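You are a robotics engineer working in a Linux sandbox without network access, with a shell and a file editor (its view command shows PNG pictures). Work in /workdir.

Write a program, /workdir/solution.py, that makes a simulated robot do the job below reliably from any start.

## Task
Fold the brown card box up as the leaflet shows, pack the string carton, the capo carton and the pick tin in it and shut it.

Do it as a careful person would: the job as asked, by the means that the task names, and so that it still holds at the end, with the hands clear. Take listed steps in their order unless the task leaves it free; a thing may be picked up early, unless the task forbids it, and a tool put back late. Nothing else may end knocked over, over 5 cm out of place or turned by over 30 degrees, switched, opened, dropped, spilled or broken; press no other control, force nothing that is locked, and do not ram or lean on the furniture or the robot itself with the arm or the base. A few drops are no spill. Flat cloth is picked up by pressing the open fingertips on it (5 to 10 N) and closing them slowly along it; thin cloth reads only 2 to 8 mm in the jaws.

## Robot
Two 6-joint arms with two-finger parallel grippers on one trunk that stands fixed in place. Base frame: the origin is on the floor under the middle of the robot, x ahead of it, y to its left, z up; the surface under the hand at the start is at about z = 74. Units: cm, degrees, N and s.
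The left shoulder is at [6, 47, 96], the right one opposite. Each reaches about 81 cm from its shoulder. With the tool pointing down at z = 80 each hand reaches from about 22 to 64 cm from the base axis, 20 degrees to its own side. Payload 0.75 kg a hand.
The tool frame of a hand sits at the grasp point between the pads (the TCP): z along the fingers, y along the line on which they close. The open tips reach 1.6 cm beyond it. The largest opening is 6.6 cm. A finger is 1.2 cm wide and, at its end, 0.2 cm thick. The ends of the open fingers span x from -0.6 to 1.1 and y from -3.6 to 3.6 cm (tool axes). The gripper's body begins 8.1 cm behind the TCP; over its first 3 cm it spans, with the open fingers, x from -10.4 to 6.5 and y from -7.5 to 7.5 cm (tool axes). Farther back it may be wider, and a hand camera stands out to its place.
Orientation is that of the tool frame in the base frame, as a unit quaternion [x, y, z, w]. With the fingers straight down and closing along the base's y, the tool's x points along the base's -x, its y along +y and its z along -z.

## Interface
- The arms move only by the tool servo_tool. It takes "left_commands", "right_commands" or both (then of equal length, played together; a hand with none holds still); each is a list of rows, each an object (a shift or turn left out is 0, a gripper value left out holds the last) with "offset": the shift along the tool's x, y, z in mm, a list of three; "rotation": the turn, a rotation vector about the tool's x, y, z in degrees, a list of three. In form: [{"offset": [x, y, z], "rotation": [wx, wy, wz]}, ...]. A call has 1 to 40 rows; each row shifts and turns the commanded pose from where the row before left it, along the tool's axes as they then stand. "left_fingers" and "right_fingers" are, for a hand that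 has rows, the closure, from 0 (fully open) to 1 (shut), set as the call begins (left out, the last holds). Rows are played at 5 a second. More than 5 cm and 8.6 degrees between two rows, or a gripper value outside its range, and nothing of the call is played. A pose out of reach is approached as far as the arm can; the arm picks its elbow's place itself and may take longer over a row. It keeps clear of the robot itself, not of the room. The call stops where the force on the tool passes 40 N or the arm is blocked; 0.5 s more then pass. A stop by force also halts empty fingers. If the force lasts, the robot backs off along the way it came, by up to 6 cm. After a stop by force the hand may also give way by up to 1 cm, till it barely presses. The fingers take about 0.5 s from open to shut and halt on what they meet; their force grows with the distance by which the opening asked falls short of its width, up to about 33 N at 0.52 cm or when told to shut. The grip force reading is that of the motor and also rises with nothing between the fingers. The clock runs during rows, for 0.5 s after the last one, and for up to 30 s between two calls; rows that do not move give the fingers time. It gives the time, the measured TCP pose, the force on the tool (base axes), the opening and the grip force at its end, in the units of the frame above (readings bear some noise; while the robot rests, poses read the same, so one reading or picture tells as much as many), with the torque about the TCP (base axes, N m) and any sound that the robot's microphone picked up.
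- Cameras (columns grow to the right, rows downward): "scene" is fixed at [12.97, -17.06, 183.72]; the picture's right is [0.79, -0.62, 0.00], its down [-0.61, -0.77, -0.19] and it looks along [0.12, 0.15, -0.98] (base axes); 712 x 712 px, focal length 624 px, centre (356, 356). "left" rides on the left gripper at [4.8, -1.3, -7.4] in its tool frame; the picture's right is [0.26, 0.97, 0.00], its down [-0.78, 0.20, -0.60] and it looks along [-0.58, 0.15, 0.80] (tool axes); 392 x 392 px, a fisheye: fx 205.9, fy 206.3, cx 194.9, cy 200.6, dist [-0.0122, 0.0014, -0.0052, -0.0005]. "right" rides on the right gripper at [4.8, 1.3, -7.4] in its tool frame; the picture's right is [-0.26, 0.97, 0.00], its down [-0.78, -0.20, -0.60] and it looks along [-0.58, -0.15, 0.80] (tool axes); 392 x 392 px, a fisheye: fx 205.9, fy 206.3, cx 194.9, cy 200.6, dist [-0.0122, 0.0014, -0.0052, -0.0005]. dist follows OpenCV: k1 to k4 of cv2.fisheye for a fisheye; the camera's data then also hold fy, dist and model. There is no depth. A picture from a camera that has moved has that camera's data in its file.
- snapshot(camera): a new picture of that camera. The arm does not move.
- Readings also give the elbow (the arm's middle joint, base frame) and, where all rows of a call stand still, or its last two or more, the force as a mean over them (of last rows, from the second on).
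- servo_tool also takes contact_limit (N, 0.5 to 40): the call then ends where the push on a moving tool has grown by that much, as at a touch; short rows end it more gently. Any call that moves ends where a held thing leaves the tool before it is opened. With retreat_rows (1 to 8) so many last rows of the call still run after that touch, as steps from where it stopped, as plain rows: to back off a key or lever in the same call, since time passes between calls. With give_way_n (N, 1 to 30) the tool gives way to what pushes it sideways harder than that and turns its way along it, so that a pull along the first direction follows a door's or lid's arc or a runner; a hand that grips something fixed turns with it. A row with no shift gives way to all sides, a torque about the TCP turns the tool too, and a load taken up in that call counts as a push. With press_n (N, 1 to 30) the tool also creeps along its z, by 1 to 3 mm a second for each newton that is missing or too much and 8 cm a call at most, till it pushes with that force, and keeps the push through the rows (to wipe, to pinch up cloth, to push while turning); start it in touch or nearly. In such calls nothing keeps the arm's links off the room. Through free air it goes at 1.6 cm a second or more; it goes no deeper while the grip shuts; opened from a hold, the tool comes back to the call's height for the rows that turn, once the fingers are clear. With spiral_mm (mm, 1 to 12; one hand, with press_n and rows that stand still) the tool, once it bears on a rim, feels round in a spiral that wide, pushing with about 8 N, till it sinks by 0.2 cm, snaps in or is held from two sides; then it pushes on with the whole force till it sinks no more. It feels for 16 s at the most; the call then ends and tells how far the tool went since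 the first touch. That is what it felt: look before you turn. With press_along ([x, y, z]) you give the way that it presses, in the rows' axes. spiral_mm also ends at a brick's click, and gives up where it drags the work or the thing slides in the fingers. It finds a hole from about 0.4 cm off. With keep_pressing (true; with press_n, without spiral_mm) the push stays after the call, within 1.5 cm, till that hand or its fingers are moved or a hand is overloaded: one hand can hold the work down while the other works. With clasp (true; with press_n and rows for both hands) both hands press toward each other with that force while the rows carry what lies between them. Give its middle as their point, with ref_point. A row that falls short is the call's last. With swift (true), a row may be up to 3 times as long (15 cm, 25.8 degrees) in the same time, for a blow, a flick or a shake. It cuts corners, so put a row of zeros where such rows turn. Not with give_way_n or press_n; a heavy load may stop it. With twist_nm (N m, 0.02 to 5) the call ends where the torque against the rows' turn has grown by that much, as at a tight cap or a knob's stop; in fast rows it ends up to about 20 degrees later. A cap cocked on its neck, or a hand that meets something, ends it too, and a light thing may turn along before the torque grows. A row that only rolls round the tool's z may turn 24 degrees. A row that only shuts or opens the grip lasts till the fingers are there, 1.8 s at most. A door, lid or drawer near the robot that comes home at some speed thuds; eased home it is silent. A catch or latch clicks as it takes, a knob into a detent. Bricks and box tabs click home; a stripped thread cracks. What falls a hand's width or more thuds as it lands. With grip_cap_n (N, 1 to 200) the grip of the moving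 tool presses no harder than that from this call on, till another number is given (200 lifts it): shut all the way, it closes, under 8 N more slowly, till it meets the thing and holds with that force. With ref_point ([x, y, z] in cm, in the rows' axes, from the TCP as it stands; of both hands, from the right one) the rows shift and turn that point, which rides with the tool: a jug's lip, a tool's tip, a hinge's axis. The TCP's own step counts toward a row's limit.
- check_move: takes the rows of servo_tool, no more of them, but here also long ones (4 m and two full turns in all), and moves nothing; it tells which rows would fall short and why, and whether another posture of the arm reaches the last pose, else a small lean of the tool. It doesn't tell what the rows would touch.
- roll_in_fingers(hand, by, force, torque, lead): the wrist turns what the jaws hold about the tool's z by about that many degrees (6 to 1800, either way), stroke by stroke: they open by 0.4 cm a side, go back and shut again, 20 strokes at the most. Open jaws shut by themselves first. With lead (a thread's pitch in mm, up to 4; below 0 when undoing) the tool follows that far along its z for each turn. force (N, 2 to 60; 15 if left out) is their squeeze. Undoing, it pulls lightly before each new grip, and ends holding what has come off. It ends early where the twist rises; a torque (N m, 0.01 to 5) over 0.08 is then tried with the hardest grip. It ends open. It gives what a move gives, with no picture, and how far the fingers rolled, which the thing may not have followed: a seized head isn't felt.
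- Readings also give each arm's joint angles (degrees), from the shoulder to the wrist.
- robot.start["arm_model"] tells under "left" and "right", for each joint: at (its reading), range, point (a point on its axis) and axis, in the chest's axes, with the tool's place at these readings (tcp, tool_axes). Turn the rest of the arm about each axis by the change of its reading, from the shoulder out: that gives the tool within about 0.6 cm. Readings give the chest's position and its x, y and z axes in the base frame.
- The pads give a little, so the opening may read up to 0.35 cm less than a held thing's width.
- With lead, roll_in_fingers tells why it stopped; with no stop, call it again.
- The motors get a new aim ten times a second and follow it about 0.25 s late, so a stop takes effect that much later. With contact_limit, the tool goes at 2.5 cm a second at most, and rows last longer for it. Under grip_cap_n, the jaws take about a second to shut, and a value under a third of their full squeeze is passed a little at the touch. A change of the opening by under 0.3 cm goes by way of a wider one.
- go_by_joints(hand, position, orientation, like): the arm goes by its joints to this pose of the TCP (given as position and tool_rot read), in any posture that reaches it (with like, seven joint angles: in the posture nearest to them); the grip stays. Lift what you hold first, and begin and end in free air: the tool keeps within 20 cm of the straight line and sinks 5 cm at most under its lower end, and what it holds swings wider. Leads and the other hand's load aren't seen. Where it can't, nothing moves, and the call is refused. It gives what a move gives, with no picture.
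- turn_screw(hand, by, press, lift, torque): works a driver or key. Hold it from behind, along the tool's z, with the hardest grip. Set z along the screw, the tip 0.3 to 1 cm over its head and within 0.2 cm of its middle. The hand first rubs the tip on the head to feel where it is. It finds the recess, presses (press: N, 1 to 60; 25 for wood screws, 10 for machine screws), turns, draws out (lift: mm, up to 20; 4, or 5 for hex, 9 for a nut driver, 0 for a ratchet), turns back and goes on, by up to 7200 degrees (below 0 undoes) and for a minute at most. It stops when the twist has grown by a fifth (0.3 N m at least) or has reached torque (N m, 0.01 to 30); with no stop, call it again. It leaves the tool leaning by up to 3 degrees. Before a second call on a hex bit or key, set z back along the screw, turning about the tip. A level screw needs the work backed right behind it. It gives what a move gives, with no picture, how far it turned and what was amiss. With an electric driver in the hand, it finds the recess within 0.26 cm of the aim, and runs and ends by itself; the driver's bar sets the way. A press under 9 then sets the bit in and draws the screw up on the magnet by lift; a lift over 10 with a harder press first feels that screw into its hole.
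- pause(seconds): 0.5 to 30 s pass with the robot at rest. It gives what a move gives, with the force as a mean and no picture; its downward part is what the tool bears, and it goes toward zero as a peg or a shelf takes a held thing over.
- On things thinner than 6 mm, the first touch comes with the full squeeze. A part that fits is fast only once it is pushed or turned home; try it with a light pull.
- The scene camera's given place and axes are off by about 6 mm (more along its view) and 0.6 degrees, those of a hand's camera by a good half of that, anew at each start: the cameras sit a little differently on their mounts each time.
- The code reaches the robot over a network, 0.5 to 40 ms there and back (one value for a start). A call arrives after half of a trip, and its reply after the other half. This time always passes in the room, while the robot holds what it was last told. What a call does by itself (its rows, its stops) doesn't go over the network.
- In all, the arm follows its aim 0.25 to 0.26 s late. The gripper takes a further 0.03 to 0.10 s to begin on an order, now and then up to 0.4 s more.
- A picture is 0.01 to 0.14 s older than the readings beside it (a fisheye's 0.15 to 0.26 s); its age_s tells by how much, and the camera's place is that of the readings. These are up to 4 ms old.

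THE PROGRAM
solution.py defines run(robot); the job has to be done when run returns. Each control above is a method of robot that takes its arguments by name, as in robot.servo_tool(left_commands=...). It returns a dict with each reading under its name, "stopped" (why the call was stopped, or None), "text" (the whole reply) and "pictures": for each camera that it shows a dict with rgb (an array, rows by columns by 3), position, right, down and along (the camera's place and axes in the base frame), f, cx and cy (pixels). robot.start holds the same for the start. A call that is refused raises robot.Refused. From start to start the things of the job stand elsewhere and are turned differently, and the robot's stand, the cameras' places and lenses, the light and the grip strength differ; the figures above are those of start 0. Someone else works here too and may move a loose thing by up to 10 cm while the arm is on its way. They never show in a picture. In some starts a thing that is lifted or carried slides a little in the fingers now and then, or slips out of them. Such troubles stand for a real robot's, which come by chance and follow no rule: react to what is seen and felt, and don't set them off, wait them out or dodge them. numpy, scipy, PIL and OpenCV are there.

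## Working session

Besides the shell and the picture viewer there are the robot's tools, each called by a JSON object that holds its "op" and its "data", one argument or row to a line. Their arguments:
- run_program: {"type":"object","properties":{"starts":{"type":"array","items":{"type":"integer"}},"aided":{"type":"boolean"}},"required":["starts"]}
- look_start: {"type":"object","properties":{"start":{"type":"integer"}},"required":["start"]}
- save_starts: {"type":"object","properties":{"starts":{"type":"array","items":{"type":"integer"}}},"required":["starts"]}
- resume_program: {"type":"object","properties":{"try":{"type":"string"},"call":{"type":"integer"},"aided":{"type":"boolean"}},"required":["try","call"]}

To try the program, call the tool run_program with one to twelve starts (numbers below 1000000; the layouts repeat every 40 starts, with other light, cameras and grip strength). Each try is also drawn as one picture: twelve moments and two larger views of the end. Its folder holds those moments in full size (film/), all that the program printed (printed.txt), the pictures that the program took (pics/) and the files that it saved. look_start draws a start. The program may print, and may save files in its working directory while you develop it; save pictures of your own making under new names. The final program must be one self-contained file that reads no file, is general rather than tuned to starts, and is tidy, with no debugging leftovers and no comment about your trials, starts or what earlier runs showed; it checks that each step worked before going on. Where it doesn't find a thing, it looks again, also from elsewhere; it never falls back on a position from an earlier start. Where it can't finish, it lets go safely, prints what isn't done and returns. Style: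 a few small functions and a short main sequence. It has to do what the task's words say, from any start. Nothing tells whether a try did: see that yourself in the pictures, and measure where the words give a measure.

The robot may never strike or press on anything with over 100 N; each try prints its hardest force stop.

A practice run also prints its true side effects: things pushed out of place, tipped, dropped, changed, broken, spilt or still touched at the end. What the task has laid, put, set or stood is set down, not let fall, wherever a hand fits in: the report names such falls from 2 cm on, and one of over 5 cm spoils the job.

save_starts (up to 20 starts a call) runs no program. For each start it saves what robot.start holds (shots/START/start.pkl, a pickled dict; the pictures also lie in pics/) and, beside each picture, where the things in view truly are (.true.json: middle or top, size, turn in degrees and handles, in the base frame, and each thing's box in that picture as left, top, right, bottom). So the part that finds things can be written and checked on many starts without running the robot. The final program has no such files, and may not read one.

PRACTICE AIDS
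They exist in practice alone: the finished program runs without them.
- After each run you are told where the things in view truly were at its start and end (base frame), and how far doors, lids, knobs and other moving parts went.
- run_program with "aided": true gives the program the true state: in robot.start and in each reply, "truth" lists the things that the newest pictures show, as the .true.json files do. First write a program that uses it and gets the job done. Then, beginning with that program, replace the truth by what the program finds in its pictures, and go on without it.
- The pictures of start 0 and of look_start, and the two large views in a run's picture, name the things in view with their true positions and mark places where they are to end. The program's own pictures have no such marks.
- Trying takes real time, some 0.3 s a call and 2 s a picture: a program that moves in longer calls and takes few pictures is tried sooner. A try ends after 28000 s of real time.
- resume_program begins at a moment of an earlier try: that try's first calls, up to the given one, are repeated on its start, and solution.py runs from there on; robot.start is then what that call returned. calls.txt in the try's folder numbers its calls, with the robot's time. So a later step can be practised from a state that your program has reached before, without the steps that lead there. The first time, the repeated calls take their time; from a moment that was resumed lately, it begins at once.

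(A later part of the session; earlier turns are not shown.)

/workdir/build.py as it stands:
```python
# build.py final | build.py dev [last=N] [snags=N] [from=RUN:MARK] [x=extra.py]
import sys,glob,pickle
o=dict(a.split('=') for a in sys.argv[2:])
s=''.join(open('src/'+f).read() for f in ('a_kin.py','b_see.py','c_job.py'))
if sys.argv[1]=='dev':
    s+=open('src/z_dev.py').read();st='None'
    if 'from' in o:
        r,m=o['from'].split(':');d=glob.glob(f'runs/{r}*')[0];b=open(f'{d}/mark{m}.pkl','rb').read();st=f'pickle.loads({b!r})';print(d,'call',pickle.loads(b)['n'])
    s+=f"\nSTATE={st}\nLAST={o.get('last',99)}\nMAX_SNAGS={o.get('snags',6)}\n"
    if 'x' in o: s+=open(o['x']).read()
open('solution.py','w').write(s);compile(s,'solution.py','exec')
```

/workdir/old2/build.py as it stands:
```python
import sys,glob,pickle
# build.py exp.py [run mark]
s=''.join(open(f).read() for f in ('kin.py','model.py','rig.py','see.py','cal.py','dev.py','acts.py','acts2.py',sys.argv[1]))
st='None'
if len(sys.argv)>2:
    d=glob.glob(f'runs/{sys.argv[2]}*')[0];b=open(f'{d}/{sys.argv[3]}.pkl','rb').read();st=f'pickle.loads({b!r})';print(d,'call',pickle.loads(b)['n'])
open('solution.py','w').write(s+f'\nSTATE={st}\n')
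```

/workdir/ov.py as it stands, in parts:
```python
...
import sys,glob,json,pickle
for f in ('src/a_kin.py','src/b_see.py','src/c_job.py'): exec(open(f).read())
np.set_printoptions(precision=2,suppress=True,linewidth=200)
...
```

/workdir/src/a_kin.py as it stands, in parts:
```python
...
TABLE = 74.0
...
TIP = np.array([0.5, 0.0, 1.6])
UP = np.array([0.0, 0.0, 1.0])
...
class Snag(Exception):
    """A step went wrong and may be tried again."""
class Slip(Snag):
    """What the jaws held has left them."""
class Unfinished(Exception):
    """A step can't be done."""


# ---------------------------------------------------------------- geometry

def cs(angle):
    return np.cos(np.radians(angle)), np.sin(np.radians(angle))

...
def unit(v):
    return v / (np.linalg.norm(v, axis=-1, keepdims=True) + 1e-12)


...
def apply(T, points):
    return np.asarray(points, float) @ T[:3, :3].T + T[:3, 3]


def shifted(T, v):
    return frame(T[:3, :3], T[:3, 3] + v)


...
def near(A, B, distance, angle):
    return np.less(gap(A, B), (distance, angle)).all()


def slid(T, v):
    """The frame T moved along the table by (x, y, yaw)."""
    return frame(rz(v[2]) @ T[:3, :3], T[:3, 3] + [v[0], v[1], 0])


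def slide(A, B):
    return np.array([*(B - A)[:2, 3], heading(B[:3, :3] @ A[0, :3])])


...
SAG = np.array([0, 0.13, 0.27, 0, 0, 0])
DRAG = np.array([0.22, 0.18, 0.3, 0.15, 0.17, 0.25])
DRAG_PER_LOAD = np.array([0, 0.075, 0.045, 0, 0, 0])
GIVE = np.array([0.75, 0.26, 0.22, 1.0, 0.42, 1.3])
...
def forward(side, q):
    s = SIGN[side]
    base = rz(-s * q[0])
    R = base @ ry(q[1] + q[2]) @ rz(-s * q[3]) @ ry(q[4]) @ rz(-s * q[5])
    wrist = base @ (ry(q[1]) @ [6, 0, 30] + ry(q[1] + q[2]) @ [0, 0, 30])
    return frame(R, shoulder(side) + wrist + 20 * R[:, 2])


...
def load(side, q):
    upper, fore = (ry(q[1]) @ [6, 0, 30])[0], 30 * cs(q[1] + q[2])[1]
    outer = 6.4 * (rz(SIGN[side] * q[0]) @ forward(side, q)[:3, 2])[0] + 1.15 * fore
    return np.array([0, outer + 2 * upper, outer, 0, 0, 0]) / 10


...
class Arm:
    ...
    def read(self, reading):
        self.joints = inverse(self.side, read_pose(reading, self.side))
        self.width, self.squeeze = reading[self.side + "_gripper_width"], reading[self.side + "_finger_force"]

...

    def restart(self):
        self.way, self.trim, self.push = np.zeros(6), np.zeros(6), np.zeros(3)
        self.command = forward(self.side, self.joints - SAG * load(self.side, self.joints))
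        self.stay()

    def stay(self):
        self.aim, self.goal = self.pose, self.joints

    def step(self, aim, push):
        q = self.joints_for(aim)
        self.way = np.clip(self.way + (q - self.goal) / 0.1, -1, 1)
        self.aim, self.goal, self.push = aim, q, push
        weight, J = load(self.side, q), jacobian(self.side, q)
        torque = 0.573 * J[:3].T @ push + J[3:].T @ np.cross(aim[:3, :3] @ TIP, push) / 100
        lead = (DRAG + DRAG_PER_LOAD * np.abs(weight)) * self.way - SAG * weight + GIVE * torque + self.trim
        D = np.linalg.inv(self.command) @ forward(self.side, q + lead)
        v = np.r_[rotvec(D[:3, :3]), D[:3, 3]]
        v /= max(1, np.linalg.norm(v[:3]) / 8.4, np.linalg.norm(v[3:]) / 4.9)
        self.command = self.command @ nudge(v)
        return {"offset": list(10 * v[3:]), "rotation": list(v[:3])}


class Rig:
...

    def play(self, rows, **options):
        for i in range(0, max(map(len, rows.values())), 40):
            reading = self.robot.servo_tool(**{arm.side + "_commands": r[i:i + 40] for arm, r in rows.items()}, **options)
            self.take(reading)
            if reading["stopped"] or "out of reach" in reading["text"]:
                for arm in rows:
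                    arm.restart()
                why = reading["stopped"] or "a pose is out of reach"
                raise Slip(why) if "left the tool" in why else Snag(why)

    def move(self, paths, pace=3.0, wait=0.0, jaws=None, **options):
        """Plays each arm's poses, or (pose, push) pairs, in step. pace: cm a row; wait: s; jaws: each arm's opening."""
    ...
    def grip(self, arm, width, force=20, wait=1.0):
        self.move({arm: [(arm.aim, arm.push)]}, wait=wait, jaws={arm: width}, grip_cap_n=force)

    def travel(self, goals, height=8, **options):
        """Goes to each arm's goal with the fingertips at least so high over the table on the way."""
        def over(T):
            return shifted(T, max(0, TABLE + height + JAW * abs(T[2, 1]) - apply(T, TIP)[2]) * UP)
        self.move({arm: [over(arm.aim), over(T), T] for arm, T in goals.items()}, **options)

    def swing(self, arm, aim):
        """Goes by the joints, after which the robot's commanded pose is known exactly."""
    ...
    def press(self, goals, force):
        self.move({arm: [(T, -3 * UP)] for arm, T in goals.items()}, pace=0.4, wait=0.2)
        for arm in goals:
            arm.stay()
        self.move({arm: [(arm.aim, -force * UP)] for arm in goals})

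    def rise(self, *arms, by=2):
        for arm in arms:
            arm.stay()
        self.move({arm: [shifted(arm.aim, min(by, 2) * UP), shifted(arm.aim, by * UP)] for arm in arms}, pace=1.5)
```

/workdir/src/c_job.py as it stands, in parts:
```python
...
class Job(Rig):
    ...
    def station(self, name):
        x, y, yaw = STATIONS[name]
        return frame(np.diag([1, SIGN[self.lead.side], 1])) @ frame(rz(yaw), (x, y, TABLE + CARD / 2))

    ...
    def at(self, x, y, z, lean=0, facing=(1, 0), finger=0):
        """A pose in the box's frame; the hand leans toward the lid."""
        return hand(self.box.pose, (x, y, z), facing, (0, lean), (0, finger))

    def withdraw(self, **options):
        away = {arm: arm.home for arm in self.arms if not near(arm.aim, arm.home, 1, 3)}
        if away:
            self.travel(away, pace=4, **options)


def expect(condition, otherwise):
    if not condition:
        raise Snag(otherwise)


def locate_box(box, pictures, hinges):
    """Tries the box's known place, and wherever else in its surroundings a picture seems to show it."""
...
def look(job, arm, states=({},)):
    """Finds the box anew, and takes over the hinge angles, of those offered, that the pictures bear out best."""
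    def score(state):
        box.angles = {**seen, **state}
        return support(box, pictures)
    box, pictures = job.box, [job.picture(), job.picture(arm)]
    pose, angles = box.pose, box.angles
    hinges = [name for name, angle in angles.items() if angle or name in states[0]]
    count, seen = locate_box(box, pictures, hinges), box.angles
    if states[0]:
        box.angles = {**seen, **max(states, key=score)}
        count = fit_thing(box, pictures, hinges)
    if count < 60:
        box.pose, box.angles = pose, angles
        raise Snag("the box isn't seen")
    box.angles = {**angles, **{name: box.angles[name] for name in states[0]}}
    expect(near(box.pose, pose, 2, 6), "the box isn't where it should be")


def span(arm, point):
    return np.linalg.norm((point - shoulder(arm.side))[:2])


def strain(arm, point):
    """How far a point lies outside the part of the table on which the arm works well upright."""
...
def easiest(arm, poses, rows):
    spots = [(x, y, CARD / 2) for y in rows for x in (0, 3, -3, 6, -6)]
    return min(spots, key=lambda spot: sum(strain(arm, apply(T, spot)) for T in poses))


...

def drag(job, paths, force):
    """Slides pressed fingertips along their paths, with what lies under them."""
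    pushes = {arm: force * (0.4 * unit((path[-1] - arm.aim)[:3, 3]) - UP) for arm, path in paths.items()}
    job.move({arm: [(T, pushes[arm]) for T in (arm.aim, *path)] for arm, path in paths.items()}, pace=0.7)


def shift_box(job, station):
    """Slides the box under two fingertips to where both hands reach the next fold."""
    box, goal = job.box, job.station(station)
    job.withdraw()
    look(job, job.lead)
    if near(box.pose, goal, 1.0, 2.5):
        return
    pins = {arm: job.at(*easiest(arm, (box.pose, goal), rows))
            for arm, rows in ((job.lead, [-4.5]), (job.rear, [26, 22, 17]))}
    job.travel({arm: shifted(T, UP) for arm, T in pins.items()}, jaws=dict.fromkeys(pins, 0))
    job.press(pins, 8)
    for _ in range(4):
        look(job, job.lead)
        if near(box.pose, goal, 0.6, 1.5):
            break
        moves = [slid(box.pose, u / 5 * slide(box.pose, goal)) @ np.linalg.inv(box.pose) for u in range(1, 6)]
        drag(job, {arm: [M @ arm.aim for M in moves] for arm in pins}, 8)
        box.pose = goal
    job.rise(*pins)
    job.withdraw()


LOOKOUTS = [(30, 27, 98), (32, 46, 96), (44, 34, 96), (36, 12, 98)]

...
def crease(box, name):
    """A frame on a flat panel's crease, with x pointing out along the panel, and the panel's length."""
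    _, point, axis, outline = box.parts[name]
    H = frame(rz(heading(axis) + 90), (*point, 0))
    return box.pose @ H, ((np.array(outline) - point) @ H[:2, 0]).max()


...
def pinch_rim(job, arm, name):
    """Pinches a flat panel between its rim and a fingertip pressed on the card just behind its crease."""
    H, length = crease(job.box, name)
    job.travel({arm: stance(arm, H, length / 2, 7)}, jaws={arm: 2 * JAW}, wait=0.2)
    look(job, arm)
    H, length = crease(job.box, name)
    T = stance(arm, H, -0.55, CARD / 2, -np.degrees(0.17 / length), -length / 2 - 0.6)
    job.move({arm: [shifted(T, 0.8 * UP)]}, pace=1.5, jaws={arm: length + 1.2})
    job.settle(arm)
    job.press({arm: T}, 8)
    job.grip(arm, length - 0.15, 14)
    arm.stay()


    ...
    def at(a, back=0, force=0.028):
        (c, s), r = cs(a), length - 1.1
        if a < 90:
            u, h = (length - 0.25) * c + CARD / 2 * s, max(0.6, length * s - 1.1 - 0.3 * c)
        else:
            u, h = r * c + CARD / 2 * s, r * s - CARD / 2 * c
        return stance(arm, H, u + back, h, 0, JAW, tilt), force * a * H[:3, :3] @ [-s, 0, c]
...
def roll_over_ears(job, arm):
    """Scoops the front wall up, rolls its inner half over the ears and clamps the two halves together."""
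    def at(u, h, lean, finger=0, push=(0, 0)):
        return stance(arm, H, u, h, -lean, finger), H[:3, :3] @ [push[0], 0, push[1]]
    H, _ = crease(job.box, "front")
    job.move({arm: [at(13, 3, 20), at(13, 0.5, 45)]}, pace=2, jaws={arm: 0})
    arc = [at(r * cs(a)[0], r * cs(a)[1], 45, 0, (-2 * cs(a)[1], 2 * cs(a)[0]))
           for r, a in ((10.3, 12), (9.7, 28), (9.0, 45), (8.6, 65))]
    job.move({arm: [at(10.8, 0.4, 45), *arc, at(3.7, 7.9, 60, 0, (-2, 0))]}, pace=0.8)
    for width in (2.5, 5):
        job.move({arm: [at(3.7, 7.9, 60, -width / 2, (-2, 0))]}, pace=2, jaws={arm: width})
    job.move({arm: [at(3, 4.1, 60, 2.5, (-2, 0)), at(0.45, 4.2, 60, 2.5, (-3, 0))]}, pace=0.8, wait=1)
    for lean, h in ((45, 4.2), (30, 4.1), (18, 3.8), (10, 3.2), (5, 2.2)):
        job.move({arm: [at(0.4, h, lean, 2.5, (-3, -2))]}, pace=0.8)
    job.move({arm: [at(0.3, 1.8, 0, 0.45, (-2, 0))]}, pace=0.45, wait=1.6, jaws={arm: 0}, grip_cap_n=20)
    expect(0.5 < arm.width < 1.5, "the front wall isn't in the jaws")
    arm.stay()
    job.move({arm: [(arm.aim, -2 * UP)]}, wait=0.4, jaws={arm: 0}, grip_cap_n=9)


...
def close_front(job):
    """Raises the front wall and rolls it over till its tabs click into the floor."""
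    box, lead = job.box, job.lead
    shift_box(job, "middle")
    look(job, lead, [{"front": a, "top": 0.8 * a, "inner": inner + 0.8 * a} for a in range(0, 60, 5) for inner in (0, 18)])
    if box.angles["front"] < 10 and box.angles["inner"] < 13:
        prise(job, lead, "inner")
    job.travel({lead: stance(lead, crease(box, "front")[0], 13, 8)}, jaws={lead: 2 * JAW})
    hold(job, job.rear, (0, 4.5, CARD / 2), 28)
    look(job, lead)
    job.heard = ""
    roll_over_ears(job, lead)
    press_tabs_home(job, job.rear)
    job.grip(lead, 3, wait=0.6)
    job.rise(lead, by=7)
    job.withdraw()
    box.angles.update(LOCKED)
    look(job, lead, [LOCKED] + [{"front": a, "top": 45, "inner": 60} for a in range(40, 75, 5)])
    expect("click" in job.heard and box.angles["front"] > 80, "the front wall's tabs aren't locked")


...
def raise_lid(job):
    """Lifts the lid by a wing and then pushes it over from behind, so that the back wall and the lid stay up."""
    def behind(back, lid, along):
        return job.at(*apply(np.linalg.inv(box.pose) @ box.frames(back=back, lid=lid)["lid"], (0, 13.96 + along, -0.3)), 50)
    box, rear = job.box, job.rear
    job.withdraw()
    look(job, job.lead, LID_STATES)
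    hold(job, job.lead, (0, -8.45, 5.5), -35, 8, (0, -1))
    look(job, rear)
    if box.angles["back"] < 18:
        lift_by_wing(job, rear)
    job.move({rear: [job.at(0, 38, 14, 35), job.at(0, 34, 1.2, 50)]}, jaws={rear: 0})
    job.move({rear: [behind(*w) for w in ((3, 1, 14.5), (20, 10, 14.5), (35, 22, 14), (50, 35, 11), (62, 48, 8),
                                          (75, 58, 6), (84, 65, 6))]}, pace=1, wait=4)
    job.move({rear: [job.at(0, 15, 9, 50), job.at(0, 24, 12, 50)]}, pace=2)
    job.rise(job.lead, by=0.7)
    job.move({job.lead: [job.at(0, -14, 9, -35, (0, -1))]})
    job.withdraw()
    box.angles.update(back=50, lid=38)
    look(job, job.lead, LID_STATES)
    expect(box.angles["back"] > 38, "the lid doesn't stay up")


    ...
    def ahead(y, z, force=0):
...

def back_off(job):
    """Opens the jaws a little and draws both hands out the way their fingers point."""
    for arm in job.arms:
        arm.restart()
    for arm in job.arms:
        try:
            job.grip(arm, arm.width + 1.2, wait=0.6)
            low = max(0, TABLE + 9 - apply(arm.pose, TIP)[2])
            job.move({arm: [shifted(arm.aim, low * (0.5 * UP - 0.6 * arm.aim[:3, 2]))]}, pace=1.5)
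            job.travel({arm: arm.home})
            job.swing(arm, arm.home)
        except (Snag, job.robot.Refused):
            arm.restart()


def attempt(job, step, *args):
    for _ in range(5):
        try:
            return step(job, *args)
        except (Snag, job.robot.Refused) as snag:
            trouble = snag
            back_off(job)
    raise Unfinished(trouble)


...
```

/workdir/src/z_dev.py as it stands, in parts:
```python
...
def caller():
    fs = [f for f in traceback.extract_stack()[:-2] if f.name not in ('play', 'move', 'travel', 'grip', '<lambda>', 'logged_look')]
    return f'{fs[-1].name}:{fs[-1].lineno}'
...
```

View /workdir/runs/052_start1/film.png

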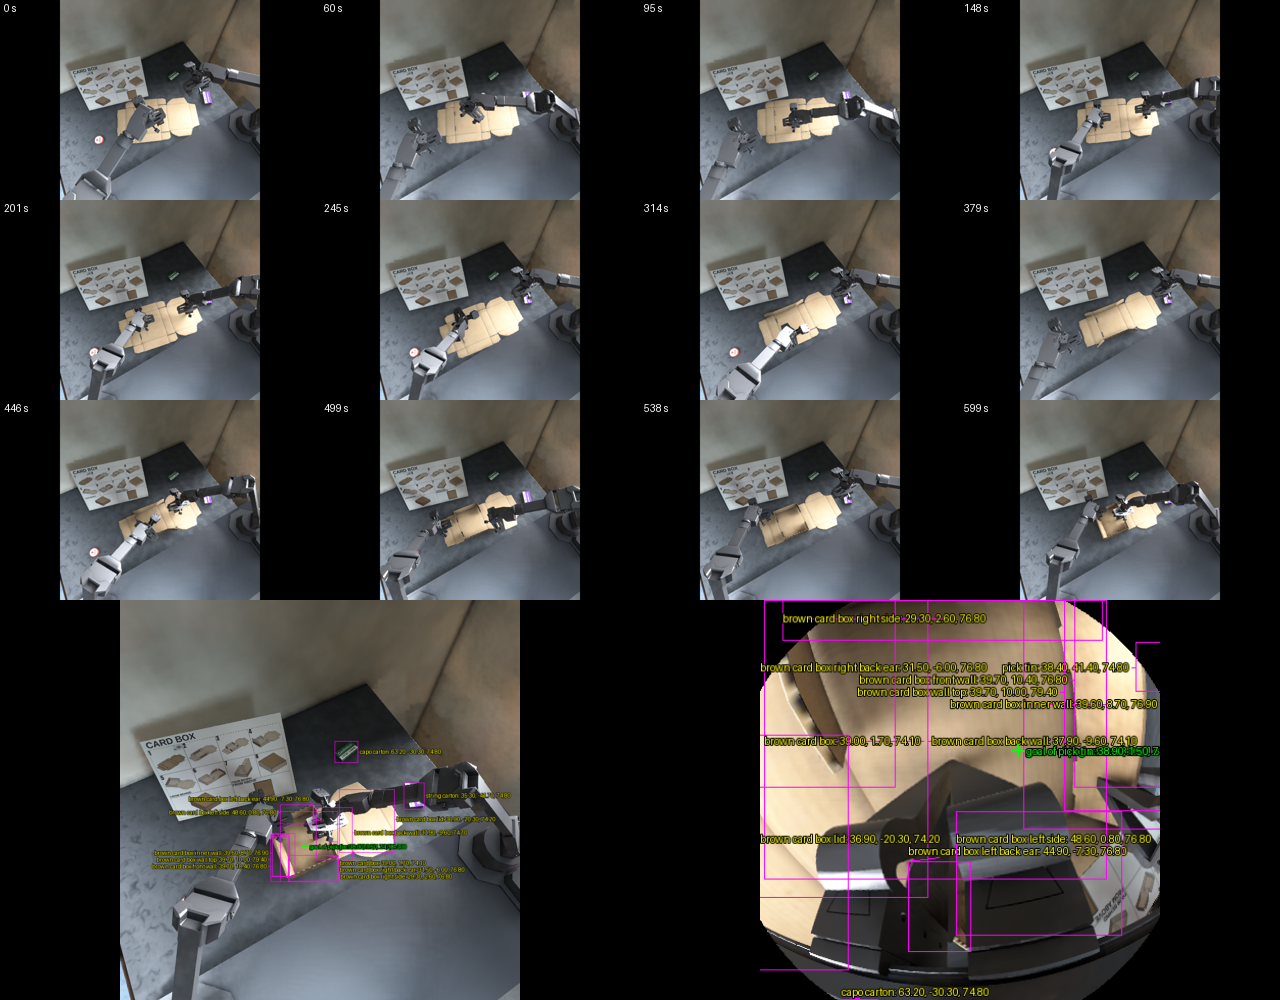

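```bash
cd /workdir; python3 - <<'E'
p='src/c_job.py';s=open(p).read()
def rep(a,b,n=1):
    global s
    assert s.count(a)>=1,a
    s=s.replace(a,b)
rep('''    box.angles = {**angles, **{name: box.angles[name] for name in states[0]}}
    expect(near(box.pose, pose, 2, 6), "the box isn't where it should be")
''','''    box.angles = {**angles, **{name: box.angles[name] for name in states[0]}}


def confirm(job, arm):
    """Refines the box's place just before a hand touches it."""
    pose = job.box.pose
    look(job, arm)
    expect(near(job.box.pose, pose, 1.5, 5), "the box has moved")
''')
rep('''def drag(job, paths, force):
    """Slides pressed fingertips along their paths, with what lies under them."""
    pushes = {arm: force * (0.4 * unit((path[-1] - arm.aim)[:3, 3]) - UP) for arm, path in paths.items()}
''','''def drag(job, paths, force):
    """Slides pressed fingertips along their paths, with what lies under them. The one that goes farther presses harder."""
    ways = {arm: apply(path[-1], TIP) - apply(arm.aim, TIP) for arm, path in paths.items()}
    longest = max(map(np.linalg.norm, ways.values()))
    pushes = {arm: force * (0.3 + 0.7 * np.linalg.norm(way) / longest) * (0.45 * unit(way) - UP) for arm, way in ways.items()}
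''')
a=s.index('def shift_box');b=s.index('LOOKOUTS =')
s=s[:a]+'''def slide_box(job, goal):
    box = job.box
    pins = {arm: job.at(*easiest(arm, (box.pose, goal), rows))
            for arm, rows in ((job.lead, [-4.5]), (job.rear, [26, 22, 17]))}
    job.travel({arm: shifted(T, UP) for arm, T in pins.items()}, jaws=dict.fromkeys(pins, 0))
    confirm(job, job.lead)
    job.press(pins, 6)
    for _ in range(3):
        moves = [slid(box.pose, u / 5 * slide(box.pose, goal)) @ np.linalg.inv(box.pose) for u in range(1, 6)]
        drag(job, {arm: [M @ arm.aim for M in moves] for arm in pins}, 13)
        box.pose = goal
        look(job, job.lead)
        if near(box.pose, goal, 0.5, 1.5) or not near(box.pose, goal, 2, 6):
            break
    job.rise(*pins)


def shift_box(job, station):
    """Slides the box under two fingertips to where both hands reach the next fold."""
    job.withdraw()
    look(job, job.lead)
    for _ in range(4):
        if near(job.box.pose, job.station(station), 1.0, 2.5):
            return job.withdraw()
        slide_box(job, job.station(station))
    raise Snag("the box can't be slid into reach")


'''+s[b:]
rep('''wait=0.2)
    look(job, arm)
    H, length = crease(job.box, name)''','''wait=0.2)
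    confirm(job, arm)
    H, length = crease(job.box, name)''')
rep('''        look(job, arm)
        push_over''','''        confirm(job, arm)
        push_over''')
rep('''    look(job, arm)
    job.move({arm: [ear_grip''','''    confirm(job, arm)
    job.move({arm: [ear_grip''')
rep('''    look(job, lead)
    job.heard''','''    confirm(job, lead)
    job.heard''')
rep('''    look(job, rear)
    if box''','''    confirm(job, rear)
    if box''')
rep('''    look(job, lead)
    job.move({lead: [ahead(-9''','''    confirm(job, lead)
    job.move({lead: [ahead(-9''')
rep('''    job.move({arm: [at(0.3, 1.8, 0, 0.45, (-2, 0))]}, pace=0.45, wait=1.6, jaws={arm: 0}, grip_cap_n=20)
''','''    job.move({arm: [at(0.4, 0.6, 0, 2.5, (-2, -4))]}, pace=0.8)
    for width in (4, 3, 2):
        job.move({arm: [at(0.3, 0.6, 0, width / 2, (-2, -2))]}, jaws={arm: width}, grip_cap_n=25)
    job.move({arm: [at(0.3, 0.6, 0, 0.45, (-2, 0))]}, wait=1, jaws={arm: 0})
''')
a=s.index('def back_off');b=s.index('def attempt')
s=s[:a]+'''def back_off(job):
    """Opens the jaws a little and draws both hands out the way their fingers point."""
    for arm in job.arms:
        arm.stay()
        with suppress(Snag):
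            job.grip(arm, arm.width + 1.2, wait=0.6)
        for _ in range(5):
            if apply(arm.pose, TIP)[2] < TABLE + 9:
                arm.stay()
                with suppress(Snag):
                    job.move({arm: [shifted(arm.aim, 2 * (UP - arm.aim[:3, 2]))]}, pace=1.5)
    for arm in job.arms:
        with suppress(Snag):
            job.travel({arm: arm.home})
        with suppress(job.robot.Refused):
            job.swing(arm, arm.home)


'''+s[b:]
open(p,'w').write(s)
p='src/a_kin.py';s=open(p).read()
rep('''    def restart(self):
        self.way, self.trim, self.push = np.zeros(6), np.zeros(6), np.zeros(3)
        self.command = forward(self.side, self.joints - SAG * load(self.side, self.joints))
        self.stay()

    def stay(self):
        self.aim, self.goal = self.pose, self.joints
''','''    def restart(self):
        self.way, self.trim, self.push = np.zeros(6), np.zeros(6), np.zeros(3)
        self.lead = -SAG * load(self.side, self.joints)
        self.guess_command()

    def guess_command(self):
        self.command = forward(self.side, self.joints + self.lead)
        self.stay()

    def stay(self):
        self.aim, self.goal = self.pose, self.joints
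''')
rep('''        lead = (DRAG + DRAG_PER_LOAD * np.abs(weight)) * self.way - SAG * weight + GIVE * torque + self.trim
        D = np.linalg.inv(self.command) @ forward(self.side, q + lead)''','''        self.lead = (DRAG + DRAG_PER_LOAD * np.abs(weight)) * self.way - SAG * weight + GIVE * torque + self.trim
        D = np.linalg.inv(self.command) @ forward(self.side, q + self.lead)''')
rep('''            if reading["stopped"] or "out of reach" in reading["text"]:
                for arm in rows:
                    arm.restart()
                why = reading["stopped"] or "a pose is out of reach"
                raise Slip(why) if "left the tool" in why else Snag(why)
''','''            if reading["stopped"]:
                for arm in rows:
                    arm.restart()
                raise (Slip if "left the tool" in reading["stopped"] else Snag)(reading["stopped"])
            fell_short = fell_short or "out of reach" in reading["text"]
        if fell_short:
            close = all(near(arm.pose, arm.aim, 1, 4) for arm in rows)
            for arm in rows:
                arm.guess_command()
            expect(close, "a pose is out of reach")
''')
rep('''    def play(self, rows, **options):
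''','''    def play(self, rows, **options):
        fell_short = False
''')
rep('''    """A step can't be done."""
''','''    """A step can't be done."""


def expect(condition, otherwise):
    if not condition:
        raise Snag(otherwise)
''')
open(p,'w').write(s)
p='src/c_job.py';s=open(p).read()
rep('''def expect(condition, otherwise):
    if not condition:
        raise Snag(otherwise)


''','')
open(p,'w').write(s)
p='src/z_dev.py';s=open(p).read()
rep("'logged_look')]","'logged_look', 'confirm')]")
open(p,'w').write(s)
E
python3 build.py dev snags=0 from=052_start1:5
```

```text
runs/052_start1 call 265
```

```bash
cd /workdir && ls && wc -l src/*.py
```

```text
B
L
build.py
cal21.pkl
old
old2
ov.py
pics
runs
sheet.py
shots
solution.py
src
start0
t10.py
t11.py
t12.py
v
vt.py
  317 src/a_kin.py
  251 src/b_see.py
  643 src/c_job.py
  109 src/z_dev.py
 1320 total
```

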